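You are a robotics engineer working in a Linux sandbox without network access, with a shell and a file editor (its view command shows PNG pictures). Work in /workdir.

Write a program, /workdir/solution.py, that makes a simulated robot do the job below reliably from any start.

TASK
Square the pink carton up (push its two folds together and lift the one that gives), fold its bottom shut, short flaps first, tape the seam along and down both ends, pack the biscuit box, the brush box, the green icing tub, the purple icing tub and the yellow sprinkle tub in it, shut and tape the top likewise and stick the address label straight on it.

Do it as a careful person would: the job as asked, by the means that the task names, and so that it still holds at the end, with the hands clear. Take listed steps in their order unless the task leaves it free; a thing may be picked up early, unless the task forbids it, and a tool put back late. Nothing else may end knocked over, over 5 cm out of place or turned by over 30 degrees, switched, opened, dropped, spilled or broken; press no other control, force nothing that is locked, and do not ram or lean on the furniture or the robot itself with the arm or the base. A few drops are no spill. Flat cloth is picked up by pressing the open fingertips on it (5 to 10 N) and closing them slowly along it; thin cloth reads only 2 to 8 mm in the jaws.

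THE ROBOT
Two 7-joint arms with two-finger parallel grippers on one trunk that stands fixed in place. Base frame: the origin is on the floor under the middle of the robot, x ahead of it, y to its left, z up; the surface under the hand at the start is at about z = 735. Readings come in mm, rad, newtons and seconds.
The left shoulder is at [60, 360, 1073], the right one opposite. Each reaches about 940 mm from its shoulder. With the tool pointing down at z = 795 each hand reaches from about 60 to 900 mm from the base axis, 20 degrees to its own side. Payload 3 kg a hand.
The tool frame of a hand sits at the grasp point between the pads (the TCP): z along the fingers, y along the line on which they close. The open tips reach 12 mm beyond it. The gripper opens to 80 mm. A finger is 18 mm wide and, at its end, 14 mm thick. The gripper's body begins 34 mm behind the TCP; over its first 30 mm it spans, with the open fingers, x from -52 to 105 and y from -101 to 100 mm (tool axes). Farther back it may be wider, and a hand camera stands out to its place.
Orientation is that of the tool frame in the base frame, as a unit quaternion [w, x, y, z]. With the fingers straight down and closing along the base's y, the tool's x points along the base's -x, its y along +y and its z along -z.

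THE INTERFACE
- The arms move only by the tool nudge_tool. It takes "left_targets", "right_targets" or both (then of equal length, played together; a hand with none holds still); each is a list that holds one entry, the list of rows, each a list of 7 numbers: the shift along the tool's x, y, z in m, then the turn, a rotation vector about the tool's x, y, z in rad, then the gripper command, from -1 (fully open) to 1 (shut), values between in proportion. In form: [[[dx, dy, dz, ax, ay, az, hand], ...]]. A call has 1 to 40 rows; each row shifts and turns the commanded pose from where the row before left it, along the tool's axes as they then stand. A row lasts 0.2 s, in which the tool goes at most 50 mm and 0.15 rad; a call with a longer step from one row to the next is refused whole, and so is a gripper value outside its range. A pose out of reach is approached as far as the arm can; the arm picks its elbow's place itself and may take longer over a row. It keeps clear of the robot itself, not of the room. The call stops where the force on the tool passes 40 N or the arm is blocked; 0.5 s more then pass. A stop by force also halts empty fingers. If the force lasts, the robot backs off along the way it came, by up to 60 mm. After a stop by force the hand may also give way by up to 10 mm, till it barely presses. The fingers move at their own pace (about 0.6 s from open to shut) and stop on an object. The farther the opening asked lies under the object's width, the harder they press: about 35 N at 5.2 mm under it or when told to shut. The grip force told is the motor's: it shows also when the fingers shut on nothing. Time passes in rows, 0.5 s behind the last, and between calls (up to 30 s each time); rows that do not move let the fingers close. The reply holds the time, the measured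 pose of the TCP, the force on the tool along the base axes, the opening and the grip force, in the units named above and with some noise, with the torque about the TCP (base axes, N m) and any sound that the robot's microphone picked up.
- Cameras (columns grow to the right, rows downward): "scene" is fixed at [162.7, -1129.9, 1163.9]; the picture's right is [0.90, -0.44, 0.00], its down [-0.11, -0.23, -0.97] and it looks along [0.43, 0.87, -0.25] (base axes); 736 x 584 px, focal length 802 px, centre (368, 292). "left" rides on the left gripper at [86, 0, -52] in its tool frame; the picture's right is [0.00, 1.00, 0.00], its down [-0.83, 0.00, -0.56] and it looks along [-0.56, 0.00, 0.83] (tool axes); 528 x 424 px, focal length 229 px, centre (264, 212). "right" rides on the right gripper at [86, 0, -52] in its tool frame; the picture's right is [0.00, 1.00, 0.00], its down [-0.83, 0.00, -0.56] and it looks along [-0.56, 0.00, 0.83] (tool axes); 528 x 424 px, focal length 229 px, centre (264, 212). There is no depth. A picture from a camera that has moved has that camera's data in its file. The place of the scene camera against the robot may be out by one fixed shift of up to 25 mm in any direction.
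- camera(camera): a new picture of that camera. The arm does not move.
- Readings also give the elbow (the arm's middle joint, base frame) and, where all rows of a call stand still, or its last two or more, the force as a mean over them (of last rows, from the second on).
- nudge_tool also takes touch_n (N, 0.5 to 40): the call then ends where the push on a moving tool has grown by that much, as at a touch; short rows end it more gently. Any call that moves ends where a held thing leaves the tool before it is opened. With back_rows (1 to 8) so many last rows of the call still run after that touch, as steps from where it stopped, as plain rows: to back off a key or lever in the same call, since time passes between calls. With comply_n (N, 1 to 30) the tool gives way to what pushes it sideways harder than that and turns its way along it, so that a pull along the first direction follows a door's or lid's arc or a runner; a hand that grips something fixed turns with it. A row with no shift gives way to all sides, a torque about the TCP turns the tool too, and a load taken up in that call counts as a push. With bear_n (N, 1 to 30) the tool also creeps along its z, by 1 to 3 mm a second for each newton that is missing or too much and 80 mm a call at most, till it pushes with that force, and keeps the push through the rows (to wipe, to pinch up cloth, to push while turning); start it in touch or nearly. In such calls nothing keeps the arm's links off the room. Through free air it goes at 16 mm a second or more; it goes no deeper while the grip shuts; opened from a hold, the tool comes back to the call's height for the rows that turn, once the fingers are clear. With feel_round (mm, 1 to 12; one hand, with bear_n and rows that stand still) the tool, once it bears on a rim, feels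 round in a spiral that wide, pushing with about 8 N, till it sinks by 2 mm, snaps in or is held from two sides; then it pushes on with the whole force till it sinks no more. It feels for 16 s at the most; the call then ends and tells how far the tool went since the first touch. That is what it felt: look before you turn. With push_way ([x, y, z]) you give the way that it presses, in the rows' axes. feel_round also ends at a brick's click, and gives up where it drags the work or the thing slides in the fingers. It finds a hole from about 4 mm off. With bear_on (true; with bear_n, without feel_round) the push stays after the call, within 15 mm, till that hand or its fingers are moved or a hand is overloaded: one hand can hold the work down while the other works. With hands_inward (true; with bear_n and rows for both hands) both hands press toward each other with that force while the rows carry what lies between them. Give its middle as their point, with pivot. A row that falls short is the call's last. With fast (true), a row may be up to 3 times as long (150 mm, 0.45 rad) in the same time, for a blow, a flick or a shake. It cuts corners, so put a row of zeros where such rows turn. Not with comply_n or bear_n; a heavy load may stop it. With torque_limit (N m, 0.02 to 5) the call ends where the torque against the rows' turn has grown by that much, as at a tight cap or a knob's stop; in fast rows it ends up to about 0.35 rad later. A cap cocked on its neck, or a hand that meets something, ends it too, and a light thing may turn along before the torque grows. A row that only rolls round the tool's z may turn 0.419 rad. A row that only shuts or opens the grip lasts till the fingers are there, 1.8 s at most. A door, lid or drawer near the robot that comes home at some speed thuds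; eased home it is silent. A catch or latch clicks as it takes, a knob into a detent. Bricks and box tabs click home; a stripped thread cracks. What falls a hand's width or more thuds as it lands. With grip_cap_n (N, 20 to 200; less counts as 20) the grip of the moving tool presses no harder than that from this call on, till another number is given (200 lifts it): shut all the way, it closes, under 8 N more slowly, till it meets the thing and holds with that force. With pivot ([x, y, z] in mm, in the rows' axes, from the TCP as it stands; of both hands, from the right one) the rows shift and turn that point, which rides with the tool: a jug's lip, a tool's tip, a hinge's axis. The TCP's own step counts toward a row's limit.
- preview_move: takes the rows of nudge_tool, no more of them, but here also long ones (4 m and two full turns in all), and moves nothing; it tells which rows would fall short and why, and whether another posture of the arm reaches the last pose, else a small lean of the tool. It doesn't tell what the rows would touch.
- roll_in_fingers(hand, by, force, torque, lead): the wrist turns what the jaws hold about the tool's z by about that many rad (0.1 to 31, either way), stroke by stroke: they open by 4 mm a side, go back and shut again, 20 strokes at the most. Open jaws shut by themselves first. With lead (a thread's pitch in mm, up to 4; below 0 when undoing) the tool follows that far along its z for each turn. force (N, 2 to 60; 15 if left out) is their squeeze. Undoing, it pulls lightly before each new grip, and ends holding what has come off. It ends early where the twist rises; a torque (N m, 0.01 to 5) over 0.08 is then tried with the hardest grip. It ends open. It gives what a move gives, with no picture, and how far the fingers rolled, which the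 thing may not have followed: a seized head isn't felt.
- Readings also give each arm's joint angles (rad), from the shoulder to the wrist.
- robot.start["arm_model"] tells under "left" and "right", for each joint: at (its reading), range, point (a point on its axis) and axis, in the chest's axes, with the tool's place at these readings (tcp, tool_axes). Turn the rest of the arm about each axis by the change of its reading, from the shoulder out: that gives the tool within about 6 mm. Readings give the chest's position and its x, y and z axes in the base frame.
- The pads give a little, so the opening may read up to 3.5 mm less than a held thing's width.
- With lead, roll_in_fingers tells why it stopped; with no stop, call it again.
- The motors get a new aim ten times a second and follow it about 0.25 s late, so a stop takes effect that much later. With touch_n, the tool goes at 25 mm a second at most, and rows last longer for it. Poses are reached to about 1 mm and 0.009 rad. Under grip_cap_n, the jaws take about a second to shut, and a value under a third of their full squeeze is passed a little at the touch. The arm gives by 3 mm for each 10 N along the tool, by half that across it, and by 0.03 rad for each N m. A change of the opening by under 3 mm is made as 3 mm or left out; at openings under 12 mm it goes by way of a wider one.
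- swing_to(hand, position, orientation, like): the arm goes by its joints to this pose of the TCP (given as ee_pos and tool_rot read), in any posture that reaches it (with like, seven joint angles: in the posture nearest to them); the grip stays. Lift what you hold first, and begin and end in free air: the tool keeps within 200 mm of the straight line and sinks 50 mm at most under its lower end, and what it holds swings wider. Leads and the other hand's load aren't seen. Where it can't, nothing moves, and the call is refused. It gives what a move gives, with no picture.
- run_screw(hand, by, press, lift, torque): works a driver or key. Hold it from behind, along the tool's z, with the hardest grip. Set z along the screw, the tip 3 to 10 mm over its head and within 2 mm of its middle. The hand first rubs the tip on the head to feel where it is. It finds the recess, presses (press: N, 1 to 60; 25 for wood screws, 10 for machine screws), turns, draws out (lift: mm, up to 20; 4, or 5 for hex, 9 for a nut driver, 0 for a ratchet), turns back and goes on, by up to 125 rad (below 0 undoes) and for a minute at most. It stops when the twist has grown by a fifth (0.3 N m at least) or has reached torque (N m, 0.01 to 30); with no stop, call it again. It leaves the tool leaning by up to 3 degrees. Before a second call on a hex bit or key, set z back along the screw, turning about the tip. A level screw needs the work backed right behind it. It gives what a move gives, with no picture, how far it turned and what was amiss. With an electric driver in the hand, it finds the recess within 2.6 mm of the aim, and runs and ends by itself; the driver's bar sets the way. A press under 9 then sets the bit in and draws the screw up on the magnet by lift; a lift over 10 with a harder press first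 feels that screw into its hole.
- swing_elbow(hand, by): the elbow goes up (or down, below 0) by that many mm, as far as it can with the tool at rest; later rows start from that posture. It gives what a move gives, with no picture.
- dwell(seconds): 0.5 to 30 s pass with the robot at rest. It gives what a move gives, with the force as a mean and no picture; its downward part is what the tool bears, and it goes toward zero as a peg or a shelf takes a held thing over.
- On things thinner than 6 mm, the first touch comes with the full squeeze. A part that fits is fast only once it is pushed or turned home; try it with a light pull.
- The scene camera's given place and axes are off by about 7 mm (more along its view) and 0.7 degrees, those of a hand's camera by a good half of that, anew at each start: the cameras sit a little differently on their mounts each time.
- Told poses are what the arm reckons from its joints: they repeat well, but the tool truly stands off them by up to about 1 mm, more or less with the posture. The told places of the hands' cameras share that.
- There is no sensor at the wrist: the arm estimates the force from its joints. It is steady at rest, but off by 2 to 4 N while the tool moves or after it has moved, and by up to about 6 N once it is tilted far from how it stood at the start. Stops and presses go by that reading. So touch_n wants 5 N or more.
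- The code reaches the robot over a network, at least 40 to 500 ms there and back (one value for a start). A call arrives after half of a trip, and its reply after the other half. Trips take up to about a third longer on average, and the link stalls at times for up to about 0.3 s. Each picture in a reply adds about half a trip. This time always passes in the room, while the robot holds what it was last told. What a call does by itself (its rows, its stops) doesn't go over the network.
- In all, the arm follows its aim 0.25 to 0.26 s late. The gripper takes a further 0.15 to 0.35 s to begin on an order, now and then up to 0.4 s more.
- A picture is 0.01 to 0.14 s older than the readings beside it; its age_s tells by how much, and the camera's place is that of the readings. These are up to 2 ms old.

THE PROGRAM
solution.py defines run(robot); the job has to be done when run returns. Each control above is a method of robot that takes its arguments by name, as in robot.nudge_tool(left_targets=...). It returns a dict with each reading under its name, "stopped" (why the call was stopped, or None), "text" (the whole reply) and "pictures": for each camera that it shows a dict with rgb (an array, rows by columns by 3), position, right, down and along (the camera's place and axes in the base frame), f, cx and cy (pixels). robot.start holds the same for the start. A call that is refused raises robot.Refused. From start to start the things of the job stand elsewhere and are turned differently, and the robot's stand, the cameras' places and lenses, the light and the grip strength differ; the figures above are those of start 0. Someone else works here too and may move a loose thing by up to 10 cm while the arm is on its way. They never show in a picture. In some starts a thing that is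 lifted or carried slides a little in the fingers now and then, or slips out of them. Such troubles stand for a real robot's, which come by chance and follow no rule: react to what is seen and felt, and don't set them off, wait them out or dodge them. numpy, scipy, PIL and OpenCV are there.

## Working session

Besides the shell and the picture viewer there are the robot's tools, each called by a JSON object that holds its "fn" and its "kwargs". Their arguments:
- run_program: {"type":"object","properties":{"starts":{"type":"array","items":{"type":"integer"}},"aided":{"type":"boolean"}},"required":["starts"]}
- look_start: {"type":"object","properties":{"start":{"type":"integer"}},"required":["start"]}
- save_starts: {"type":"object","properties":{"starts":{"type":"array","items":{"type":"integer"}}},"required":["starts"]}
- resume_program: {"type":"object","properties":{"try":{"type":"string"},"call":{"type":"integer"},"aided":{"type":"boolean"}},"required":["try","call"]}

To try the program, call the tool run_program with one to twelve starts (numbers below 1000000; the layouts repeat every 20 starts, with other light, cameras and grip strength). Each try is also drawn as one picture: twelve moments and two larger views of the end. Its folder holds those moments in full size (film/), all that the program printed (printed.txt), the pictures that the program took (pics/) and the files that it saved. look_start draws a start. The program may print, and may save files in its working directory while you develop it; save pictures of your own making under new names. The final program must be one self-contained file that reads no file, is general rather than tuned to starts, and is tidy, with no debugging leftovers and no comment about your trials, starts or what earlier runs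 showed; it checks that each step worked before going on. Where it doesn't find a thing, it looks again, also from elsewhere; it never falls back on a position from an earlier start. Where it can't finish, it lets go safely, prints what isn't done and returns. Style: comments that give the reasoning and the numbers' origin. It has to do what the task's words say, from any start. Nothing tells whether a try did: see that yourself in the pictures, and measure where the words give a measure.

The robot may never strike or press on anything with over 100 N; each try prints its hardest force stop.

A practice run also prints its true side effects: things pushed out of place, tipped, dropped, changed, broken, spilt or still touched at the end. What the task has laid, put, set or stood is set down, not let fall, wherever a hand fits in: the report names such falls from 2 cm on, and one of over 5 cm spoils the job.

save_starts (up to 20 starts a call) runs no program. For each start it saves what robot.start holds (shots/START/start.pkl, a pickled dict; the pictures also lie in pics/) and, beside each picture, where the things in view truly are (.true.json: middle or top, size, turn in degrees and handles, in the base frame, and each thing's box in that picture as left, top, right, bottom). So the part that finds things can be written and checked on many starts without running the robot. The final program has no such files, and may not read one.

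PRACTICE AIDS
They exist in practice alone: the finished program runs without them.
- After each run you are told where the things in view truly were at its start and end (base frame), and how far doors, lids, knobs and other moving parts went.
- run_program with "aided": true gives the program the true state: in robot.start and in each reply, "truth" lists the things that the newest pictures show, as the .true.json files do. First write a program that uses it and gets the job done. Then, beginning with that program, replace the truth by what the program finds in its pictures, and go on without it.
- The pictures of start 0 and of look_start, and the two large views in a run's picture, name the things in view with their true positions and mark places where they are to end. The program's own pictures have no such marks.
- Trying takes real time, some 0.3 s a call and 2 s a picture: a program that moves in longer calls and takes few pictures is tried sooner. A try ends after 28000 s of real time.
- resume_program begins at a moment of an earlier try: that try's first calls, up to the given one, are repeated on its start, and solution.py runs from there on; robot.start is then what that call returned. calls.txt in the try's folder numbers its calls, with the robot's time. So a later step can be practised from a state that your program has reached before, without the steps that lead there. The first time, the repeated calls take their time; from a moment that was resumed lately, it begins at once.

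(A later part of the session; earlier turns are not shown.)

{"fn": "run_program", "kwargs": {"starts": [0,1,3,5,6,8,11,14,17,18,9,13], "aided": true}}

```text
start 0: the program ran to its end; ended at 94 s after 53 calls; force stops 0; side effects: none; picture: runs/057_start0/film.png
truly, at the start (base frame, mm): pink carton middle [586.0, -56.0, 737.0], turned -108.0 degrees; biscuit box middle [786.0, 44.0, 752.0], turned -62.0 degrees; pink carton inside top [544.0, -42.0, 813.0], turned -108.0 degrees; brush box middle [792.0, -124.0, 745.0], turned -71.0 degrees; green icing tub middle [752.0, -253.0, 753.0], turned -94.0 degrees; purple icing tub middle [564.0, 355.0, 753.0], turned -59.0 degrees; yellow sprinkle tub middle [658.0, 207.0, 753.0], turned 125.0 degrees; address label middle [811.0, 202.0, 810.0], turned -84.0 degrees; pink carton back wall middle [540.0, -199.0, 746.0], turned to 178.0 degrees (shut 90.0, open 0.0); pink carton right wall middle [531.0, -228.0, 739.0], turned to 2.0 degrees (shut 90.0, open 0.0); pink carton back bottom flap middle [456.0, -171.0, 746.0], turned to 0.0 degrees (shut 90.0, open 0.0); pink carton right bottom flap middle [450.0, -201.0, 739.0], turned to -0.0 degrees (shut 90.0, open 0.0); pink carton back top flap middle [625.0, -226.0, 746.0], turned to 0.0 degrees (shut 90.0, open 0.0); pink carton right top flap middle [612.0, -253.0, 739.0], turned to -0.0 degrees (shut 90.0, open 0.0); red tape gun middle [636.0, -384.0, 764.0], turned 3.0 degrees; pink carton front bottom flap middle [502.0, -29.0, 737.0], turned to 0.0 degrees (shut 90.0, open 0.0)
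truly, at the end (base frame, mm): pink carton middle [433.0, -15.0, 861.0], turned -90.0 degrees; biscuit box middle [786.0, 44.0, 752.0], turned -62.0 degrees; pink carton inside top [509.0, -15.0, 906.0], turned -90.0 degrees; brush box middle [792.0, -124.0, 745.0], turned -71.0 degrees; green icing tub middle [752.0, -253.0, 753.0], turned -94.0 degrees; address label middle [811.0, 202.0, 810.0], turned -84.0 degrees; pink carton right bottom flap middle [509.0, -122.0, 946.0], turned to 0.1 degrees (shut 90.0, open 0.0); pink carton left bottom flap middle [510.0, 91.0, 946.0], turned to 0.1 degrees (shut 90.0, open 0.0); pink carton right wall middle [509.0, -122.0, 861.0], turned to 89.9 degrees (shut 90.0, open 0.0); pink carton front bottom flap middle [433.0, -15.0, 950.0], turned to 0.0 degrees (shut 90.0, open 0.0); pink carton left wall middle [510.0, 92.0, 861.0], turned to 89.9 degrees (shut 90.0, open 0.0); pink carton back bottom flap middle [586.0, -15.0, 950.0], turned to 0.0 degrees (shut 90.0, open 0.0); pink carton right top flap middle [509.0, -122.0, 777.0], turned to -0.0 degrees (shut 90.0, open 0.0); pink carton back wall middle [586.0, -15.0, 861.0], turned to 90.1 degrees (shut 90.0, open 0.0); pink carton left top flap middle [510.0, 92.0, 777.0], turned to 0.0 degrees (shut 90.0, open 0.0); red tape gun middle [636.0, -384.0, 764.0], turned 3.0 degrees
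truly, parts that move: pink carton back wall turns from 90 (shut) to 0 (open) degrees: 178 at the start, 46.3 to 178 on the way, 90.1 at the end; pink carton right wall turns from 90 (shut) to 0 (open) degrees: 2 at the start, 2 to 133.7 on the way, 89.9 at the end; pink carton back bottom flap turns from 90 (shut) to 0 (open) degrees: 0 at the start, 0 to 0 on the way, 0 at the end; pink carton right bottom flap turns from 90 (shut) to 0 (open) degrees: -0 at the start, -0.3 to 0.1 on the way, 0.1 at the end; pink carton back top flap turns from 90 (shut) to 0 (open) degrees: 0 at the start, 0 to 0.1 on the way, 0.1 at the end; pink carton right top flap turns from 90 (shut) to 0 (open) degrees: -0 at the start, -0 to -0 on the way, -0 at the end; pink carton front bottom flap turns from 90 (shut) to 0 (open) degrees: 0 at the start, 0 to 0.1 on the way, 0 at the end; pink carton left wall turns from 90 (shut) to 0 (open) degrees: 2 at the start, 2 to 133.7 on the way, 89.9 at the end
STOOD z 911.5 skew 0.7 at [508.7 -19.5] yaw 60.0 heard {}
SET z 911.5 skew -0.1 at [509.5 -15.1] yaw 90.0 heard {}

start 1: the program ran to its end; ended at 99 s after 63 calls; force stops 0; side effects: none; picture: runs/057_start1/film.png
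truly, at the start (base frame, mm): pink carton middle [438.0, 55.0, 737.0], turned -83.0 degrees; biscuit box middle [682.0, 77.0, 752.0], turned 6.0 degrees; pink carton inside top [394.0, 49.0, 813.0], turned -83.0 degrees; brush box middle [627.0, 212.0, 745.0], turned 7.0 degrees; green icing tub middle [692.0, -3.0, 753.0], turned 65.0 degrees; purple icing tub middle [405.0, 297.0, 753.0], turned -7.0 degrees; yellow sprinkle tub middle [390.0, 446.0, 753.0], turned 109.0 degrees; address label middle [575.0, 345.0, 810.0], turned -108.0 degrees; label feeder middle [600.0, 337.0, 772.0], turned -108.0 degrees; pink carton back top flap middle [545.0, -82.0, 746.0], turned to 0.0 degrees (shut 90.0, open 0.0); pink carton front top flap middle [526.0, 66.0, 737.0], turned to 0.0 degrees (shut 90.0, open 0.0); pink carton back wall middle [457.0, -94.0, 746.0], turned to 178.0 degrees (shut 90.0, open 0.0); pink carton left top flap middle [518.0, 96.0, 743.0], turned to 0.0 degrees (shut 90.0, open 0.0); pink carton right wall middle [461.0, -124.0, 739.0], turned to 2.0 degrees (shut 90.0, open 0.0); pink carton left wall middle [434.0, 85.0, 743.0], turned to 2.0 degrees (shut 90.0, open 0.0); red tape gun middle [519.0, -265.0, 764.0], turned 13.0 degrees
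truly, at the end (base frame, mm): pink carton middle [385.0, -44.0, 861.0], turned -90.0 degrees; biscuit box middle [682.0, 77.0, 752.0], turned 6.0 degrees; pink carton inside top [461.0, -44.0, 906.0], turned -90.0 degrees; brush box middle [627.0, 212.0, 745.0], turned 7.0 degrees; green icing tub middle [692.0, -3.0, 753.0], turned 65.0 degrees; purple icing tub middle [405.0, 297.0, 753.0], turned -7.0 degrees; yellow sprinkle tub middle [390.0, 446.0, 753.0], turned 109.0 degrees; pink carton right bottom flap middle [461.0, -151.0, 946.0], turned to -0.1 degrees (shut 90.0, open 0.0); pink carton left bottom flap middle [462.0, 62.0, 946.0], turned to 0.4 degrees (shut 90.0, open 0.0); pink carton right wall middle [462.0, -151.0, 861.0], turned to 89.9 degrees (shut 90.0, open 0.0); pink carton back bottom flap middle [538.0, -44.0, 950.0], turned to 0.0 degrees (shut 90.0, open 0.0); pink carton front bottom flap middle [385.0, -44.0, 950.0], turned to 0.0 degrees (shut 90.0, open 0.0); pink carton left wall middle [462.0, 63.0, 861.0], turned to 89.9 degrees (shut 90.0, open 0.0); pink carton back wall middle [538.0, -44.0, 861.0], turned to 90.1 degrees (shut 90.0, open 0.0); red tape gun middle [519.0, -265.0, 764.0], turned 13.0 degrees; label feeder middle [600.0, 337.0, 772.0], turned -108.0 degrees
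truly, parts that move: pink carton back top flap turns from 90 (shut) to 0 (open) degrees: 0 at the start, 0 to 0.6 on the way, 0.6 at the end; pink carton front top flap turns from 90 (shut) to 0 (open) degrees: 0 at the start, 0 to 0.1 on the way, 0.1 at the end; pink carton back wall turns from 90 (shut) to 0 (open) degrees: 178 at the start, 45.9 to 178 on the way, 90.1 at the end; pink carton left top flap turns from 90 (shut) to 0 (open) degrees: 0 at the start, 0 to 0 on the way, 0 at the end; pink carton right wall turns from 90 (shut) to 0 (open) degrees: 2 at the start, 2 to 134.1 on the way, 89.9 at the end; pink carton left wall turns from 90 (shut) to 0 (open) degrees: 2 at the start, 2 to 134.1 on the way, 89.9 at the end; pink carton back bottom flap turns from 90 (shut) to 0 (open) degrees: 0 at the start, 0 to 0 on the way, 0 at the end; pink carton right bottom flap turns from 90 (shut) to 0 (open) degrees: -0 at the start, -0.3 to 0.4 on the way, -0.1 at the end
STOOD z 911.5 skew 0.3 at [467.   19.6] yaw 75.0 heard {}
SET z 911.5 skew -0.1 at [461.5 -44.1] yaw 90.0 heard {}

start 3: the program crashed; ended at 5 s after 8 calls; force stops 0; side effects: none; picture: runs/057_start3/film.png
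truly, at the start (base frame, mm): biscuit box middle [783.0, 119.0, 752.0], turned 71.0 degrees; pink carton inside top [532.0, 60.0, 813.0], turned -108.0 degrees; brush box middle [743.0, -155.0, 745.0], turned -101.0 degrees; green icing tub middle [659.0, -251.0, 753.0], turned -113.0 degrees; purple icing tub middle [682.0, 390.0, 753.0], turned -175.0 degrees; yellow sprinkle tub middle [530.0, 249.0, 753.0], turned 26.0 degrees; address label middle [728.0, 268.0, 810.0], turned -99.0 degrees; pink carton back wall middle [529.0, -96.0, 746.0], turned to 178.0 degrees (shut 90.0, open 0.0); pink carton back top flap middle [614.0, -123.0, 746.0], turned to 0.0 degrees (shut 90.0, open 0.0); pink carton right wall middle [520.0, -125.0, 739.0], turned to 2.0 degrees (shut 90.0, open 0.0); pink carton right top flap middle [601.0, -150.0, 739.0], turned to -0.0 degrees (shut 90.0, open 0.0); pink carton back bottom flap middle [445.0, -69.0, 746.0], turned to 0.0 degrees (shut 90.0, open 0.0); pink carton right bottom flap middle [439.0, -99.0, 739.0], turned to -0.0 degrees (shut 90.0, open 0.0); red tape gun middle [611.0, -379.0, 764.0], turned 4.0 degrees; pink carton front top flap middle [659.0, 20.0, 737.0], turned to 0.0 degrees (shut 90.0, open 0.0); pink carton left bottom flap middle [503.0, 101.0, 743.0], turned to 0.0 degrees (shut 90.0, open 0.0)
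truly, at the end (base frame, mm): biscuit box middle [783.0, 119.0, 752.0], turned 71.0 degrees; pink carton inside top [532.0, 60.0, 813.0], turned -108.0 degrees; brush box middle [743.0, -155.0, 745.0], turned -101.0 degrees; green icing tub middle [659.0, -251.0, 753.0], turned -113.0 degrees; purple icing tub middle [682.0, 390.0, 753.0], turned -175.0 degrees; yellow sprinkle tub middle [530.0, 249.0, 753.0], turned 26.0 degrees; address label middle [728.0, 268.0, 810.0], turned -99.0 degrees; red tape gun middle [611.0, -379.0, 764.0], turned 4.0 degrees; pink carton right wall middle [520.0, -125.0, 739.0], turned to 2.0 degrees (shut 90.0, open 0.0); pink carton left bottom flap middle [503.0, 101.0, 743.0], turned to 0.0 degrees (shut 90.0, open 0.0); pink carton right top flap middle [601.0, -150.0, 739.0], turned to -0.0 degrees (shut 90.0, open 0.0); pink carton back wall middle [529.0, -96.0, 746.0], turned to 178.0 degrees (shut 90.0, open 0.0)
truly, parts that move: pink carton back wall turns from 90 (shut) to 0 (open) degrees: 178 at the start, 178 to 178 on the way, 178 at the end; pink carton back top flap turns from 90 (shut) to 0 (open) degrees: 0 at the start, 0 to 0 on the way, 0 at the end; pink carton right wall turns from 90 (shut) to 0 (open) degrees: 2 at the start, 2 to 2 on the way, 2 at the end; pink carton right top flap turns from 90 (shut) to 0 (open) degrees: -0 at the start, -0 to -0 on the way, -0 at the end; pink carton back bottom flap turns from 90 (shut) to 0 (open) degrees: 0 at the start, 0 to 0 on the way, 0 at the end; pink carton right bottom flap turns from 90 (shut) to 0 (open) degrees: -0 at the start, -0 to -0 on the way, -0 at the end; pink carton front top flap turns from 90 (shut) to 0 (open) degrees: 0 at the start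, 0 to 0 on the way, 0 at the end; pink carton left bottom flap turns from 90 (shut) to 0 (open) degrees: 0 at the start, 0 to 0 on the way, 0 at the end
Traceback (most recent call last):
  File "solution.py", line 980, in run
    stand_up(b); b.home(); box = see_box(b)
    ~~~~~~~~^^^
  File "solution.py", line 550, in stand_up
    flat = see_flat(b)
  File "solution.py", line 398, in see_flat
    T = peek(b, 'scene', 'left', 'right'); c = T['pink carton']
                                               ~^^^^^^^^^^^^^^^
KeyError: 'pink carton'

start 5: the program ran to its end; ended at 98 s after 62 calls; force stops 0; side effects: none; picture: runs/057_start5/film.png
truly, at the start (base frame, mm): pink carton middle [582.0, 13.0, 737.0], turned -93.0 degrees; biscuit box middle [791.0, 118.0, 752.0], turned 52.0 degrees; pink carton inside top [538.0, 15.0, 813.0], turned -93.0 degrees; brush box middle [781.0, -79.0, 745.0], turned -85.0 degrees; green icing tub middle [745.0, -205.0, 753.0], turned -90.0 degrees; purple icing tub middle [542.0, 406.0, 753.0], turned -15.0 degrees; yellow sprinkle tub middle [443.0, 236.0, 753.0], turned -104.0 degrees; address label middle [642.0, 274.0, 810.0], turned -82.0 degrees; label feeder middle [668.0, 278.0, 772.0], turned -82.0 degrees; pink carton back wall middle [575.0, -137.0, 746.0], turned to 178.0 degrees (shut 90.0, open 0.0); pink carton right wall middle [574.0, -167.0, 739.0], turned to 2.0 degrees (shut 90.0, open 0.0); pink carton back top flap middle [664.0, -141.0, 746.0], turned to 0.0 degrees (shut 90.0, open 0.0); red tape gun middle [594.0, -317.0, 764.0], turned 4.0 degrees; pink carton back bottom flap middle [486.0, -132.0, 746.0], turned to 0.0 degrees (shut 90.0, open 0.0); pink carton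 right bottom flap middle [489.0, -163.0, 739.0], turned to -0.0 degrees (shut 90.0, open 0.0); pink carton left wall middle [584.0, 43.0, 743.0], turned to 2.0 degrees (shut 90.0, open 0.0)
truly, at the end (base frame, mm): pink carton middle [453.0, -35.0, 861.0], turned -89.0 degrees; biscuit box middle [791.0, 118.0, 752.0], turned 52.0 degrees; pink carton inside top [530.0, -34.0, 906.0], turned -89.0 degrees; brush box middle [781.0, -79.0, 745.0], turned -85.0 degrees; green icing tub middle [745.0, -205.0, 753.0], turned -90.0 degrees; purple icing tub middle [542.0, 406.0, 753.0], turned -15.0 degrees; yellow sprinkle tub middle [443.0, 236.0, 753.0], turned -104.0 degrees; address label middle [642.0, 274.0, 810.0], turned -82.0 degrees; pink carton right bottom flap middle [531.0, -142.0, 946.0], turned to -0.1 degrees (shut 90.0, open 0.0); pink carton left bottom flap middle [529.0, 72.0, 946.0], turned to 0.1 degrees (shut 90.0, open 0.0); pink carton right wall middle [531.0, -142.0, 861.0], turned to 89.3 degrees (shut 90.0, open 0.0); pink carton front bottom flap middle [453.0, -35.0, 950.0], turned to 0.0 degrees (shut 90.0, open 0.0); pink carton back bottom flap middle [607.0, -35.0, 950.0], turned to 0.0 degrees (shut 90.0, open 0.0); pink carton left wall middle [529.0, 72.0, 861.0], turned to 89.3 degrees (shut 90.0, open 0.0); pink carton right top flap middle [531.0, -142.0, 777.0], turned to -0.5 degrees (shut 90.0, open 0.0); red tape gun middle [594.0, -317.0, 764.0], turned 4.0 degrees
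truly, parts that move: pink carton back wall turns from 90 (shut) to 0 (open) degrees: 178 at the start, 45 to 178 on the way, 90.7 at the end; pink carton right wall turns from 90 (shut) to 0 (open) degrees: 2 at the start, 2 to 135 on the way, 89.3 at the end; pink carton back top flap turns from 90 (shut) to 0 (open) degrees: 0 at the start, 0 to 0.6 on the way, 0.6 at the end; pink carton back bottom flap turns from 90 (shut) to 0 (open) degrees: 0 at the start, 0 to 0 on the way, 0 at the end; pink carton right bottom flap turns from 90 (shut) to 0 (open) degrees: -0 at the start, -0.1 to 2 on the way, -0.1 at the end; pink carton left wall turns from 90 (shut) to 0 (open) degrees: 2 at the start, 2 to 135 on the way, 89.3 at the end; pink carton front top flap turns from 90 (shut) to 0 (open) degrees: 0 at the start, 0 to 0 on the way, 0 at the end; pink carton front bottom flap turns from 90 (shut) to 0 (open) degrees: 0 at the start, 0 to 0 on the way, 0 at the end
STOOD z 911.5 skew 1.1 at [516.2 -20.6] yaw 62.0 heard {}
SET z 911.5 skew -0.7 at [529.5 -34.6] yaw 91.0 heard {}

start 6: the program ran to its end; ended at 48 s after 26 calls; force stops 1, the hardest at 41 N; side effects: parcel is still touched; parcel back is still touched; parcel left is still touched; parcel right bottom is still touched; picture: runs/057_start6/film.png
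truly, at the start (base frame, mm): pink carton middle [400.0, 35.0, 737.0], turned -95.0 degrees; biscuit box middle [680.0, 30.0, 752.0], turned -112.0 degrees; pink carton inside top [356.0, 39.0, 813.0], turned -95.0 degrees; brush box middle [573.0, -107.0, 745.0], turned 69.0 degrees; green icing tub middle [527.0, -233.0, 753.0], turned -3.0 degrees; purple icing tub middle [413.0, 226.0, 753.0], turned -148.0 degrees; yellow sprinkle tub middle [327.0, 216.0, 753.0], turned -175.0 degrees; address label middle [560.0, 237.0, 810.0], turned -67.0 degrees; carton leaflet middle [808.0, -269.0, 868.0], turned -80.0 degrees; pink carton back top flap middle [475.0, -122.0, 746.0], turned to 0.0 degrees (shut 90.0, open 0.0); pink carton right top flap middle [468.0, -152.0, 739.0], turned to -0.0 degrees (shut 90.0, open 0.0); label feeder middle [584.0, 248.0, 772.0], turned -67.0 degrees; pink carton front top flap middle [488.0, 27.0, 737.0], turned to 0.0 degrees (shut 90.0, open 0.0); pink carton back wall middle [387.0, -114.0, 746.0], turned to 178.0 degrees (shut 90.0, open 0.0); pink carton right wall middle [384.0, -145.0, 739.0], turned to 2.0 degrees (shut 90.0, open 0.0); pink carton left top flap middle [487.0, 57.0, 743.0], turned to 0.0 degrees (shut 90.0, open 0.0)
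truly, at the end (base frame, mm): pink carton middle [400.0, 22.0, 874.0], turned -103.0 degrees; biscuit box middle [680.0, 30.0, 752.0], turned -112.0 degrees; brush box middle [573.0, -107.0, 745.0], turned 69.0 degrees; green icing tub middle [527.0, -233.0, 753.0], turned -3.0 degrees; purple icing tub middle [413.0, 226.0, 753.0], turned -148.0 degrees; yellow sprinkle tub middle [327.0, 216.0, 753.0], turned -175.0 degrees; address label middle [560.0, 237.0, 810.0], turned -67.0 degrees; pink carton right bottom flap middle [443.0, -126.0, 955.0], turned to -0.0 degrees (shut 90.0, open 0.0); pink carton left bottom flap middle [492.0, 81.0, 955.0], turned to 0.0 degrees (shut 90.0, open 0.0); pink carton left wall middle [488.0, 82.0, 870.0], turned to 68.0 degrees (shut 90.0, open 0.0); pink carton right wall middle [439.0, -125.0, 870.0], turned to 68.0 degrees (shut 90.0, open 0.0); pink carton back bottom flap middle [531.0, -66.0, 955.0], turned to 0.0 degrees (shut 90.0, open 0.0); pink carton front bottom flap middle [405.0, 21.0, 963.0], turned to 0.1 degrees (shut 90.0, open 0.0); pink carton back wall middle [527.0, -65.0, 867.0], turned to 112.0 degrees (shut 90.0, open 0.0); pink carton left top flap middle [484.0, 83.0, 786.0], turned to 1.2 degrees (shut 90.0, open 0.0); pink carton right top flap middle [434.0, -125.0, 785.0], turned to -1.4 degrees (shut 90.0, open 0.0)
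truly, parts that move: pink carton back top flap turns from 90 (shut) to 0 (open) degrees: 0 at the start, 0 to 0 on the way, 0 at the end; pink carton right top flap turns from 90 (shut) to 0 (open) degrees: -0 at the start, -1.4 to -0 on the way, -1.4 at the end; pink carton front top flap turns from 90 (shut) to 0 (open) degrees: 0 at the start, 0 to 0 on the way, 0 at the end; pink carton back wall turns from 90 (shut) to 0 (open) degrees: 178 at the start, 111 to 178 on the way, 112 at the end; pink carton right wall turns from 90 (shut) to 0 (open) degrees: 2 at the start, 2 to 69 on the way, 68 at the end; pink carton left top flap turns from 90 (shut) to 0 (open) degrees: 0 at the start, 0 to 1.2 on the way, 1.2 at the end; pink carton left wall turns from 90 (shut) to 0 (open) degrees: 2 at the start, 2 to 69 on the way, 68 at the end; pink carton left bottom flap turns from 90 (shut) to 0 (open) degrees: 0 at the start, 0 to 0 on the way, 0 at the end
TROUBLE stopped in row 17 (right hand): the force on the tool passed its limit at 41 N (the readings are from after the stop); the commanded pose is now the measured one

start 8: the program ran to its end; ended at 105 s after 53 calls; force stops 0; side effects: none; picture: runs/057_start8/film.png
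truly, at the start (base frame, mm): pink carton middle [482.0, 47.0, 737.0], turned -64.0 degrees; biscuit box middle [813.0, 81.0, 752.0], turned 113.0 degrees; pink carton inside top [441.0, 27.0, 813.0], turned -64.0 degrees; brush box middle [711.0, 24.0, 745.0], turned -96.0 degrees; green icing tub middle [657.0, -261.0, 753.0], turned -125.0 degrees; purple icing tub middle [635.0, 215.0, 753.0], turned 71.0 degrees; yellow sprinkle tub middle [439.0, 226.0, 753.0], turned 100.0 degrees; address label middle [726.0, 233.0, 810.0], turned -98.0 degrees; pink carton right wall middle [560.0, -116.0, 739.0], turned to 2.0 degrees (shut 90.0, open 0.0); pink carton right top flap middle [636.0, -79.0, 739.0], turned to -0.0 degrees (shut 90.0, open 0.0); pink carton back wall middle [547.0, -89.0, 746.0], turned to 178.0 degrees (shut 90.0, open 0.0); red tape gun middle [562.0, -398.0, 764.0], turned 9.0 degrees; carton leaflet middle [882.0, -215.0, 868.0], turned -94.0 degrees; pink carton left top flap middle [545.0, 110.0, 743.0], turned to 0.0 degrees (shut 90.0, open 0.0); pink carton back top flap middle [627.0, -50.0, 746.0], turned to 0.0 degrees (shut 90.0, open 0.0); pink carton right bottom flap middle [483.0, -152.0, 739.0], turned to -0.0 degrees (shut 90.0, open 0.0)
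truly, at the end (base frame, mm): pink carton middle [413.0, -35.0, 861.0], turned -90.0 degrees; biscuit box middle [813.0, 81.0, 752.0], turned 113.0 degrees; pink carton inside top [490.0, -35.0, 906.0], turned -90.0 degrees; brush box middle [711.0, 24.0, 745.0], turned -96.0 degrees; green icing tub middle [657.0, -261.0, 753.0], turned -125.0 degrees; purple icing tub middle [635.0, 215.0, 753.0], turned 71.0 degrees; yellow sprinkle tub middle [439.0, 226.0, 753.0], turned 100.0 degrees; address label middle [726.0, 233.0, 810.0], turned -98.0 degrees; pink carton right bottom flap middle [491.0, -142.0, 946.0], turned to 0.2 degrees (shut 90.0, open 0.0); pink carton left bottom flap middle [490.0, 72.0, 946.0], turned to 0.0 degrees (shut 90.0, open 0.0); pink carton right wall middle [491.0, -142.0, 861.0], turned to 89.9 degrees (shut 90.0, open 0.0); pink carton front bottom flap middle [413.0, -35.0, 950.0], turned to 0.1 degrees (shut 90.0, open 0.0); pink carton back bottom flap middle [567.0, -35.0, 950.0], turned to 0.0 degrees (shut 90.0, open 0.0); pink carton left wall middle [490.0, 72.0, 861.0], turned to 89.9 degrees (shut 90.0, open 0.0); pink carton back wall middle [567.0, -35.0, 861.0], turned to 90.1 degrees (shut 90.0, open 0.0); pink carton right top flap middle [491.0, -142.0, 777.0], turned to -0.0 degrees (shut 90.0, open 0.0)
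truly, parts that move: pink carton right wall turns from 90 (shut) to 0 (open) degrees: 2 at the start, 2 to 134.4 on the way, 89.9 at the end; pink carton right top flap turns from 90 (shut) to 0 (open) degrees: -0 at the start, -0 to -0 on the way, -0 at the end; pink carton back wall turns from 90 (shut) to 0 (open) degrees: 178 at the start, 45.6 to 178 on the way, 90.1 at the end; pink carton left top flap turns from 90 (shut) to 0 (open) degrees: 0 at the start, 0 to 0 on the way, 0 at the end; pink carton back top flap turns from 90 (shut) to 0 (open) degrees: 0 at the start, 0 to 0.6 on the way, 0.6 at the end; pink carton right bottom flap turns from 90 (shut) to 0 (open) degrees: -0 at the start, -0 to 0.2 on the way, 0.2 at the end; pink carton back bottom flap turns from 90 (shut) to 0 (open) degrees: 0 at the start, 0 to 0 on the way, 0 at the end; pink carton left wall turns from 90 (shut) to 0 (open) degrees: 2 at the start, 2 to 134.4 on the way, 89.9 at the end
STOOD z 911.5 skew 2.7 at [459.4 -18.7] yaw 74.0 heard {}
SET z 911.5 skew -0.1 at [489.5 -35.1] yaw 90.0 heard {}

start 11: the program ran to its end; ended at 134 s after 63 calls; force stops 0; side effects: none; picture: runs/057_start11/film.png
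truly, at the start (base frame, mm): pink carton middle [644.0, 20.0, 737.0], turned -98.0 degrees; biscuit box middle [847.0, 70.0, 752.0], turned -22.0 degrees; pink carton inside top [600.0, 26.0, 813.0], turned -98.0 degrees; brush box middle [799.0, -85.0, 745.0], turned -105.0 degrees; green icing tub middle [801.0, -210.0, 753.0], turned -62.0 degrees; purple icing tub middle [530.0, 242.0, 753.0], turned 12.0 degrees; yellow sprinkle tub middle [503.0, 333.0, 753.0], turned 116.0 degrees; address label middle [695.0, 291.0, 810.0], turned -97.0 degrees; pink carton back bottom flap middle [534.0, -116.0, 746.0], turned to 0.0 degrees (shut 90.0, open 0.0); pink carton right bottom flap middle [534.0, -146.0, 739.0], turned to -0.0 degrees (shut 90.0, open 0.0); pink carton back wall middle [622.0, -129.0, 746.0], turned to 178.0 degrees (shut 90.0, open 0.0); pink carton right wall middle [618.0, -159.0, 739.0], turned to 2.0 degrees (shut 90.0, open 0.0); pink carton back top flap middle [710.0, -142.0, 746.0], turned to 0.0 degrees (shut 90.0, open 0.0); pink carton front bottom flap middle [556.0, 33.0, 737.0], turned to 0.0 degrees (shut 90.0, open 0.0); pink carton left bottom flap middle [565.0, 62.0, 743.0], turned to 0.0 degrees (shut 90.0, open 0.0); red tape gun middle [638.0, -387.0, 764.0], turned 6.0 degrees
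truly, at the end (base frame, mm): pink carton middle [504.0, -25.0, 861.0], turned -90.0 degrees; biscuit box middle [847.0, 70.0, 752.0], turned -22.0 degrees; pink carton inside top [580.0, -25.0, 906.0], turned -90.0 degrees; brush box middle [799.0, -85.0, 745.0], turned -105.0 degrees; green icing tub middle [801.0, -210.0, 753.0], turned -62.0 degrees; purple icing tub middle [530.0, 242.0, 753.0], turned 12.0 degrees; address label middle [695.0, 291.0, 810.0], turned -97.0 degrees; pink carton right bottom flap middle [580.0, -132.0, 946.0], turned to 0.2 degrees (shut 90.0, open 0.0); pink carton left bottom flap middle [581.0, 82.0, 946.0], turned to 0.3 degrees (shut 90.0, open 0.0); pink carton front bottom flap middle [504.0, -25.0, 950.0], turned to 0.0 degrees (shut 90.0, open 0.0); pink carton right wall middle [581.0, -132.0, 861.0], turned to 89.8 degrees (shut 90.0, open 0.0); pink carton left wall middle [581.0, 82.0, 861.0], turned to 89.8 degrees (shut 90.0, open 0.0); pink carton back bottom flap middle [657.0, -25.0, 950.0], turned to 0.0 degrees (shut 90.0, open 0.0); pink carton right top flap middle [580.0, -132.0, 777.0], turned to -0.0 degrees (shut 90.0, open 0.0); red tape gun middle [638.0, -387.0, 764.0], turned 6.0 degrees; pink carton back wall middle [657.0, -25.0, 861.0], turned to 90.2 degrees (shut 90.0, open 0.0)
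truly, parts that move: pink carton back bottom flap turns from 90 (shut) to 0 (open) degrees: 0 at the start, 0 to 0 on the way, 0 at the end; pink carton right bottom flap turns from 90 (shut) to 0 (open) degrees: -0 at the start, -0 to 0.2 on the way, 0.2 at the end; pink carton back wall turns from 90 (shut) to 0 (open) degrees: 178 at the start, 45.6 to 178 on the way, 90.2 at the end; pink carton right wall turns from 90 (shut) to 0 (open) degrees: 2 at the start, 2 to 134.4 on the way, 89.8 at the end; pink carton back top flap turns from 90 (shut) to 0 (open) degrees: 0 at the start, 0 to 0.2 on the way, 0.2 at the end; pink carton front bottom flap turns from 90 (shut) to 0 (open) degrees: 0 at the start, 0 to 0 on the way, 0 at the end; pink carton left bottom flap turns from 90 (shut) to 0 (open) degrees: 0 at the start, 0 to 0.6 on the way, 0.3 at the end; pink carton left wall turns from 90 (shut) to 0 (open) degrees: 2 at the start, 2 to 134.4 on the way, 89.8 at the end
STOOD z 911.5 skew 2.5 at [578.4 -59.7] yaw 44.0 heard {}
SET z 911.5 skew -0.2 at [580.5 -25.3] yaw 90.0 heard {}

start 14: the program ran to its end; ended at 86 s after 53 calls; force stops 0; side effects: none; picture: runs/057_start14/film.png
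truly, at the start (base frame, mm): pink carton middle [415.0, 15.0, 737.0], turned -90.0 degrees; biscuit box middle [661.0, 51.0, 752.0], turned 150.0 degrees; pink carton inside top [370.0, 15.0, 813.0], turned -90.0 degrees; brush box middle [590.0, -120.0, 745.0], turned -90.0 degrees; green icing tub middle [623.0, -237.0, 753.0], turned -70.0 degrees; purple icing tub middle [318.0, 321.0, 753.0], turned -89.0 degrees; yellow sprinkle tub middle [319.0, 161.0, 753.0], turned 170.0 degrees; address label middle [530.0, 245.0, 810.0], turned -90.0 degrees; carton leaflet middle [769.0, -245.0, 868.0], turned -90.0 degrees; label feeder middle [556.0, 245.0, 772.0], turned -90.0 degrees; pink carton back top flap middle [504.0, -135.0, 746.0], turned to 0.0 degrees (shut 90.0, open 0.0); pink carton right top flap middle [500.0, -165.0, 739.0], turned to -0.0 degrees (shut 90.0, open 0.0); pink carton left top flap middle [500.0, 45.0, 743.0], turned to 0.0 degrees (shut 90.0, open 0.0); pink carton left wall middle [415.0, 45.0, 743.0], turned to 2.0 degrees (shut 90.0, open 0.0); pink carton front top flap middle [504.0, 15.0, 737.0], turned to 0.0 degrees (shut 90.0, open 0.0); red tape gun middle [454.0, -386.0, 764.0], turned 10.0 degrees
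truly, at the end (base frame, mm): pink carton middle [363.0, -56.0, 861.0], turned -89.0 degrees; biscuit box middle [661.0, 51.0, 752.0], turned 150.0 degrees; pink carton inside top [440.0, -55.0, 906.0], turned -89.0 degrees; brush box middle [590.0, -120.0, 745.0], turned -90.0 degrees; green icing tub middle [623.0, -237.0, 753.0], turned -70.0 degrees; purple icing tub middle [318.0, 321.0, 753.0], turned -89.0 degrees; yellow sprinkle tub middle [319.0, 161.0, 753.0], turned 170.0 degrees; address label middle [530.0, 245.0, 810.0], turned -90.0 degrees; pink carton right bottom flap middle [441.0, -162.0, 946.0], turned to 0.5 degrees (shut 90.0, open 0.0); pink carton back bottom flap middle [517.0, -55.0, 950.0], turned to 0.0 degrees (shut 90.0, open 0.0); pink carton right wall middle [441.0, -162.0, 861.0], turned to 89.3 degrees (shut 90.0, open 0.0); pink carton left bottom flap middle [438.0, 51.0, 946.0], turned to 0.1 degrees (shut 90.0, open 0.0); pink carton front bottom flap middle [363.0, -56.0, 950.0], turned to 0.0 degrees (shut 90.0, open 0.0); pink carton back wall middle [517.0, -55.0, 861.0], turned to 90.7 degrees (shut 90.0, open 0.0); pink carton left wall middle [438.0, 51.0, 861.0], turned to 89.3 degrees (shut 90.0, open 0.0); label feeder middle [556.0, 245.0, 772.0], turned -90.0 degrees
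truly, parts that move: pink carton back top flap turns from 90 (shut) to 0 (open) degrees: 0 at the start, 0 to 0.3 on the way, 0.3 at the end; pink carton right top flap turns from 90 (shut) to 0 (open) degrees: -0 at the start, -1.3 to -0 on the way, -1.3 at the end; pink carton left top flap turns from 90 (shut) to 0 (open) degrees: 0 at the start, 0 to 1.1 on the way, 1.1 at the end; pink carton left wall turns from 90 (shut) to 0 (open) degrees: 2 at the start, 2 to 133.6 on the way, 89.3 at the end; pink carton front top flap turns from 90 (shut) to 0 (open) degrees: 0 at the start, 0 to 0.4 on the way, 0.4 at the end; pink carton back wall turns from 90 (shut) to 0 (open) degrees: 178 at the start, 46.4 to 178 on the way, 90.7 at the end; pink carton right wall turns from 90 (shut) to 0 (open) degrees: 2 at the start, 2 to 133.6 on the way, 89.3 at the end; pink carton right bottom flap turns from 90 (shut) to 0 (open) degrees: -0 at the start, -0 to 0.7 on the way, 0.5 at the end
STOOD z 911.5 skew -0.2 at [434.8 -20.1] yaw 75.0 heard {}
SET z 911.5 skew -0.7 at [439.5 -55.6] yaw 91.0 heard {}

start 17: the program crashed; ended at 6 s after 8 calls; force stops 0; side effects: none; picture: runs/057_start17/film.png
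truly, at the start (base frame, mm): pink carton middle [644.0, 42.0, 737.0], turned -99.0 degrees; biscuit box middle [807.0, 80.0, 752.0], turned -101.0 degrees; pink carton inside top [599.0, 49.0, 813.0], turned -99.0 degrees; brush box middle [803.0, -70.0, 745.0], turned -102.0 degrees; green icing tub middle [792.0, -231.0, 753.0], turned -81.0 degrees; purple icing tub middle [619.0, 228.0, 753.0], turned 41.0 degrees; yellow sprinkle tub middle [535.0, 241.0, 753.0], turned 32.0 degrees; address label middle [748.0, 240.0, 810.0], turned -72.0 degrees; pink carton right wall middle [617.0, -136.0, 739.0], turned to 2.0 degrees (shut 90.0, open 0.0); pink carton back wall middle [621.0, -106.0, 746.0], turned to 178.0 degrees (shut 90.0, open 0.0); pink carton right top flap middle [701.0, -149.0, 739.0], turned to -0.0 degrees (shut 90.0, open 0.0); pink carton back top flap middle [709.0, -119.0, 746.0], turned to 0.0 degrees (shut 90.0, open 0.0); label feeder middle [773.0, 248.0, 772.0], turned -72.0 degrees; pink carton right bottom flap middle [533.0, -123.0, 739.0], turned to -0.0 degrees (shut 90.0, open 0.0); pink carton back bottom flap middle [533.0, -93.0, 746.0], turned to 0.0 degrees (shut 90.0, open 0.0); red tape gun middle [677.0, -358.0, 764.0], turned 8.0 degrees
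truly, at the end (base frame, mm): biscuit box middle [807.0, 80.0, 752.0], turned -101.0 degrees; pink carton inside top [599.0, 49.0, 813.0], turned -99.0 degrees; brush box middle [803.0, -70.0, 745.0], turned -102.0 degrees; green icing tub middle [792.0, -231.0, 753.0], turned -81.0 degrees; purple icing tub middle [619.0, 228.0, 753.0], turned 41.0 degrees; yellow sprinkle tub middle [535.0, 241.0, 753.0], turned 32.0 degrees; address label middle [748.0, 240.0, 810.0], turned -72.0 degrees; red tape gun middle [677.0, -358.0, 764.0], turned 8.0 degrees; pink carton right bottom flap middle [533.0, -123.0, 739.0], turned to -0.0 degrees (shut 90.0, open 0.0); pink carton back bottom flap middle [533.0, -93.0, 746.0], turned to 0.0 degrees (shut 90.0, open 0.0)
truly, parts that move: pink carton right wall turns from 90 (shut) to 0 (open) degrees: 2 at the start, 2 to 2 on the way, 2 at the end; pink carton back wall turns from 90 (shut) to 0 (open) degrees: 178 at the start, 178 to 178 on the way, 178 at the end; pink carton right top flap turns from 90 (shut) to 0 (open) degrees: -0 at the start, -0 to -0 on the way, -0 at the end; pink carton back top flap turns from 90 (shut) to 0 (open) degrees: 0 at the start, 0 to 0 on the way, 0 at the end; pink carton right bottom flap turns from 90 (shut) to 0 (open) degrees: -0 at the start, -0 to -0 on the way, -0 at the end; pink carton back bottom flap turns from 90 (shut) to 0 (open) degrees: 0 at the start, 0 to 0 on the way, 0 at the end; pink carton front top flap turns from 90 (shut) to 0 (open) degrees: 0 at the start, 0 to 0 on the way, 0 at the end
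Traceback (most recent call last):
  File "solution.py", line 980, in run
    stand_up(b); b.home(); box = see_box(b)
    ~~~~~~~~^^^
  File "solution.py", line 550, in stand_up
    flat = see_flat(b)
  File "solution.py", line 398, in see_flat
    T = peek(b, 'scene', 'left', 'right'); c = T['pink carton']
                                               ~^^^^^^^^^^^^^^^
KeyError: 'pink carton'

start 18: the program ran to its end; ended at 94 s after 62 calls; force stops 0; side effects: none; picture: runs/057_start18/film.png
truly, at the start (base frame, mm): pink carton middle [507.0, -26.0, 737.0], turned -92.0 degrees; biscuit box middle [736.0, 146.0, 752.0], turned 76.0 degrees; pink carton inside top [462.0, -25.0, 813.0], turned -92.0 degrees; brush box middle [713.0, -104.0, 745.0], turned -96.0 degrees; green icing tub middle [726.0, -247.0, 753.0], turned -1.0 degrees; purple icing tub middle [403.0, 214.0, 753.0], turned -36.0 degrees; yellow sprinkle tub middle [437.0, 345.0, 753.0], turned -63.0 degrees; address label middle [551.0, 240.0, 810.0], turned -113.0 degrees; red tape gun middle [560.0, -368.0, 764.0], turned 6.0 degrees; pink carton back top flap middle [590.0, -180.0, 746.0], turned to 0.0 degrees (shut 90.0, open 0.0); label feeder middle [575.0, 230.0, 772.0], turned -113.0 degrees; pink carton back wall middle [501.0, -176.0, 746.0], turned to 178.0 degrees (shut 90.0, open 0.0); pink carton right wall middle [500.0, -207.0, 739.0], turned to 2.0 degrees (shut 90.0, open 0.0); pink carton right bottom flap middle [415.0, -203.0, 739.0], turned to -0.0 degrees (shut 90.0, open 0.0); pink carton back bottom flap middle [412.0, -173.0, 746.0], turned to 0.0 degrees (shut 90.0, open 0.0); pink carton front top flap middle [596.0, -30.0, 737.0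], turned to 0.0 degrees (shut 90.0, open 0.0)
truly, at the end (base frame, mm): pink carton middle [373.0, -66.0, 861.0], turned -89.0 degrees; biscuit box middle [736.0, 146.0, 752.0], turned 76.0 degrees; pink carton inside top [450.0, -64.0, 906.0], turned -89.0 degrees; brush box middle [713.0, -104.0, 745.0], turned -96.0 degrees; green icing tub middle [726.0, -247.0, 753.0], turned -1.0 degrees; purple icing tub middle [403.0, 214.0, 753.0], turned -36.0 degrees; address label middle [551.0, 240.0, 810.0], turned -113.0 degrees; pink carton right bottom flap middle [452.0, -172.0, 946.0], turned to 0.1 degrees (shut 90.0, open 0.0); pink carton back bottom flap middle [527.0, -65.0, 950.0], turned to 0.0 degrees (shut 90.0, open 0.0); pink carton right wall middle [452.0, -172.0, 861.0], turned to 88.8 degrees (shut 90.0, open 0.0); pink carton front bottom flap middle [373.0, -66.0, 950.0], turned to 0.0 degrees (shut 90.0, open 0.0); pink carton left bottom flap middle [448.0, 42.0, 946.0], turned to -0.4 degrees (shut 90.0, open 0.0); pink carton back wall middle [527.0, -65.0, 861.0], turned to 91.2 degrees (shut 90.0, open 0.0); pink carton left wall middle [448.0, 41.0, 861.0], turned to 88.8 degrees (shut 90.0, open 0.0); label feeder middle [575.0, 230.0, 772.0], turned -113.0 degrees; pink carton right top flap middle [452.0, -172.0, 777.0], turned to -0.0 degrees (shut 90.0, open 0.0)
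truly, parts that move: pink carton back top flap turns from 90 (shut) to 0 (open) degrees: 0 at the start, 0 to 0.2 on the way, 0.2 at the end; pink carton back wall turns from 90 (shut) to 0 (open) degrees: 178 at the start, 46.1 to 178 on the way, 91.2 at the end; pink carton right wall turns from 90 (shut) to 0 (open) degrees: 2 at the start, 2 to 133.9 on the way, 88.8 at the end; pink carton right bottom flap turns from 90 (shut) to 0 (open) degrees: -0 at the start, -0 to 0.3 on the way, 0.1 at the end; pink carton back bottom flap turns from 90 (shut) to 0 (open) degrees: 0 at the start, 0 to 0 on the way, 0 at the end; pink carton front top flap turns from 90 (shut) to 0 (open) degrees: 0 at the start, 0 to 0 on the way, 0 at the end; pink carton left wall turns from 90 (shut) to 0 (open) degrees: 2 at the start, 2 to 133.9 on the way, 88.8 at the end; pink carton front bottom flap turns from 90 (shut) to 0 (open) degrees: 0 at the start, 0 to 0.1 on the way, 0 at the end
STOOD z 911.5 skew 0.2 at [449.  -19.5] yaw 75.0 heard {}
SET z 911.5 skew -1.2 at [449.5 -66.2] yaw 91.0 heard {}

start 9: the program ran to its end; ended at 55 s after 28 calls; force stops 1, the hardest at 45 N; side effects: parcel is still touched; parcel right is still touched; parcel back is still touched; parcel left is still touched; picture: runs/057_start9/film.png
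truly, at the start (base frame, mm): pink carton middle [492.0, -9.0, 737.0], turned -101.0 degrees; biscuit box middle [481.0, 167.0, 752.0], turned 172.0 degrees; pink carton inside top [448.0, -1.0, 813.0], turned -101.0 degrees; brush box middle [648.0, -118.0, 745.0], turned -92.0 degrees; green icing tub middle [659.0, -236.0, 753.0], turned -72.0 degrees; purple icing tub middle [345.0, 348.0, 753.0], turned 124.0 degrees; yellow sprinkle tub middle [465.0, 302.0, 753.0], turned -63.0 degrees; address label middle [590.0, 284.0, 810.0], turned -53.0 degrees; pink carton back top flap middle [550.0, -174.0, 746.0], turned to 0.0 degrees (shut 90.0, open 0.0); carton leaflet middle [839.0, -273.0, 868.0], turned -100.0 degrees; label feeder middle [611.0, 299.0, 772.0], turned -53.0 degrees; pink carton right top flap middle [541.0, -202.0, 739.0], turned to -0.0 degrees (shut 90.0, open 0.0); pink carton front top flap middle [579.0, -26.0, 737.0], turned to 0.0 degrees (shut 90.0, open 0.0); pink carton left top flap middle [581.0, 4.0, 743.0], turned to 0.0 degrees (shut 90.0, open 0.0); pink carton back wall middle [463.0, -157.0, 746.0], turned to 178.0 degrees (shut 90.0, open 0.0); pink carton right wall middle [457.0, -186.0, 739.0], turned to 2.0 degrees (shut 90.0, open 0.0)
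truly, at the end (base frame, mm): pink carton middle [398.0, 0.0, 871.0], turned -105.0 degrees; biscuit box middle [482.0, 171.0, 752.0], turned 174.0 degrees; pink carton inside top [474.0, -21.0, 914.0], turned -105.0 degrees; brush box middle [648.0, -118.0, 745.0], turned -92.0 degrees; green icing tub middle [659.0, -236.0, 753.0], turned -72.0 degrees; purple icing tub middle [345.0, 348.0, 753.0], turned 124.0 degrees; yellow sprinkle tub middle [465.0, 302.0, 753.0], turned -63.0 degrees; pink carton left bottom flap middle [503.0, 82.0, 955.0], turned to 0.1 degrees (shut 90.0, open 0.0); pink carton right bottom flap middle [446.0, -124.0, 953.0], turned to -0.0 degrees (shut 90.0, open 0.0); pink carton left wall middle [501.0, 83.0, 870.0], turned to 90.4 degrees (shut 90.0, open 0.0); pink carton right wall middle [445.0, -123.0, 868.0], turned to 90.4 degrees (shut 90.0, open 0.0); pink carton back bottom flap middle [549.0, -41.0, 956.0], turned to 0.0 degrees (shut 90.0, open 0.0); pink carton front bottom flap middle [401.0, -2.0, 960.0], turned to 1.3 degrees (shut 90.0, open 0.0); pink carton back wall middle [547.0, -39.0, 867.0], turned to 89.6 degrees (shut 90.0, open 0.0); pink carton left top flap middle [499.0, 85.0, 785.0], turned to 0.0 degrees (shut 90.0, open 0.0); pink carton right top flap middle [442.0, -122.0, 783.0], turned to -1.4 degrees (shut 90.0, open 0.0)
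truly, parts that move: pink carton back top flap turns from 90 (shut) to 0 (open) degrees: 0 at the start, 0 to 0 on the way, 0 at the end; pink carton right top flap turns from 90 (shut) to 0 (open) degrees: -0 at the start, -1.5 to -0 on the way, -1.4 at the end; pink carton front top flap turns from 90 (shut) to 0 (open) degrees: 0 at the start, 0 to 0 on the way, 0 at the end; pink carton left top flap turns from 90 (shut) to 0 (open) degrees: 0 at the start, 0 to 0 on the way, 0 at the end; pink carton back wall turns from 90 (shut) to 0 (open) degrees: 178 at the start, 89.5 to 178 on the way, 89.6 at the end; pink carton right wall turns from 90 (shut) to 0 (open) degrees: 2 at the start, 2 to 90.5 on the way, 90.4 at the end; pink carton left wall turns from 90 (shut) to 0 (open) degrees: 2 at the start, 2 to 90.5 on the way, 90.4 at the end; pink carton right bottom flap turns from 90 (shut) to 0 (open) degrees: -0 at the start, -0 to -0 on the way, -0 at the end
TROUBLE stopped in row 4 (left hand): the force on the tool passed its limit at 45 N (the readings are from after the stop); the commanded pose is now the measured one

start 13: the program ran to its end; ended at 80 s after 43 calls; force stops 1, the hardest at 56 N; side effects: none; picture: runs/057_start13/film.png
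truly, at the start (base frame, mm): pink carton middle [526.0, -19.0, 737.0], turned -106.0 degrees; biscuit box middle [769.0, 68.0, 752.0], turned 90.0 degrees; pink carton inside top [483.0, -6.0, 813.0], turned -106.0 degrees; brush box middle [716.0, -93.0, 745.0], turned -103.0 degrees; green icing tub middle [666.0, -256.0, 753.0], turned -68.0 degrees; purple icing tub middle [544.0, 392.0, 753.0], turned -146.0 degrees; yellow sprinkle tub middle [416.0, 156.0, 753.0], turned 120.0 degrees; address label middle [711.0, 234.0, 810.0], turned -64.0 degrees; pink carton back top flap middle [570.0, -187.0, 746.0], turned to 0.0 degrees (shut 90.0, open 0.0); pink carton right top flap middle [558.0, -215.0, 739.0], turned to -0.0 degrees (shut 90.0, open 0.0); pink carton back wall middle [485.0, -163.0, 746.0], turned to 178.0 degrees (shut 90.0, open 0.0); pink carton right wall middle [477.0, -192.0, 739.0], turned to 2.0 degrees (shut 90.0, open 0.0); pink carton front top flap middle [611.0, -43.0, 737.0], turned to 0.0 degrees (shut 90.0, open 0.0); pink carton left top flap middle [616.0, -13.0, 743.0], turned to 0.0 degrees (shut 90.0, open 0.0); label feeder middle [734.0, 245.0, 772.0], turned -64.0 degrees; pink carton left wall middle [534.0, 10.0, 743.0], turned to 2.0 degrees (shut 90.0, open 0.0)
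truly, at the end (base frame, mm): pink carton middle [351.0, 32.0, 861.0], turned -74.0 degrees; biscuit box middle [769.0, 68.0, 752.0], turned 90.0 degrees; pink carton inside top [425.0, 54.0, 906.0], turned -74.0 degrees; brush box middle [716.0, -93.0, 745.0], turned -103.0 degrees; green icing tub middle [666.0, -256.0, 753.0], turned -68.0 degrees; yellow sprinkle tub middle [393.0, 154.0, 753.0], turned 118.0 degrees; address label middle [711.0, 234.0, 810.0], turned -64.0 degrees; pink carton right bottom flap middle [445.0, -109.0, 946.0], turned to 0.5 degrees (shut 90.0, open 0.0); pink carton left bottom flap middle [389.0, 96.0, 946.0], turned to -0.6 degrees (shut 90.0, open 0.0); pink carton front bottom flap middle [351.0, 32.0, 950.0], turned to -0.2 degrees (shut 90.0, open 0.0); pink carton back bottom flap middle [485.0, -44.0, 950.0], turned to -3.2 degrees (shut 90.0, open 0.0); pink carton right wall middle [445.0, -109.0, 861.0], turned to 42.2 degrees (shut 90.0, open 0.0); pink carton left wall middle [389.0, 96.0, 861.0], turned to 42.2 degrees (shut 90.0, open 0.0); pink carton back wall middle [482.0, -45.0, 861.0], turned to 137.8 degrees (shut 90.0, open 0.0); pink carton right top flap middle [445.0, -109.0, 777.0], turned to -1.2 degrees (shut 90.0, open 0.0); pink carton left top flap middle [389.0, 96.0, 777.0], turned to -0.4 degrees (shut 90.0, open 0.0)
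truly, parts that move: pink carton back top flap turns from 90 (shut) to 0 (open) degrees: 0 at the start, 0 to 1.1 on the way, 1.1 at the end; pink carton right top flap turns from 90 (shut) to 0 (open) degrees: -0 at the start, -1.3 to -0 on the way, -1.2 at the end; pink carton back wall turns from 90 (shut) to 0 (open) degrees: 178 at the start, 98.7 to 178 on the way, 137.8 at the end; pink carton right wall turns from 90 (shut) to 0 (open) degrees: 2 at the start, 2 to 81.3 on the way, 42.2 at the end; pink carton front top flap turns from 90 (shut) to 0 (open) degrees: 0 at the start, 0 to 0 on the way, -0 at the end; pink carton left top flap turns from 90 (shut) to 0 (open) degrees: 0 at the start, -0.4 to 1.1 on the way, -0.4 at the end; pink carton left wall turns from 90 (shut) to 0 (open) degrees: 2 at the start, 2 to 81.3 on the way, 42.2 at the end; pink carton back bottom flap turns from 90 (shut) to 0 (open) degrees: 0 at the start, -3.2 to 0 on the way, -3.2 at the end
STOOD z 911.5 skew -47.4 at [397.5  -9.7] yaw 106.0 heard {}
TROUBLE stopped in row 9 (left hand): the force on the tool passed its limit at 56 N (the readings are from after the stop); the commanded pose is now the measured one
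```

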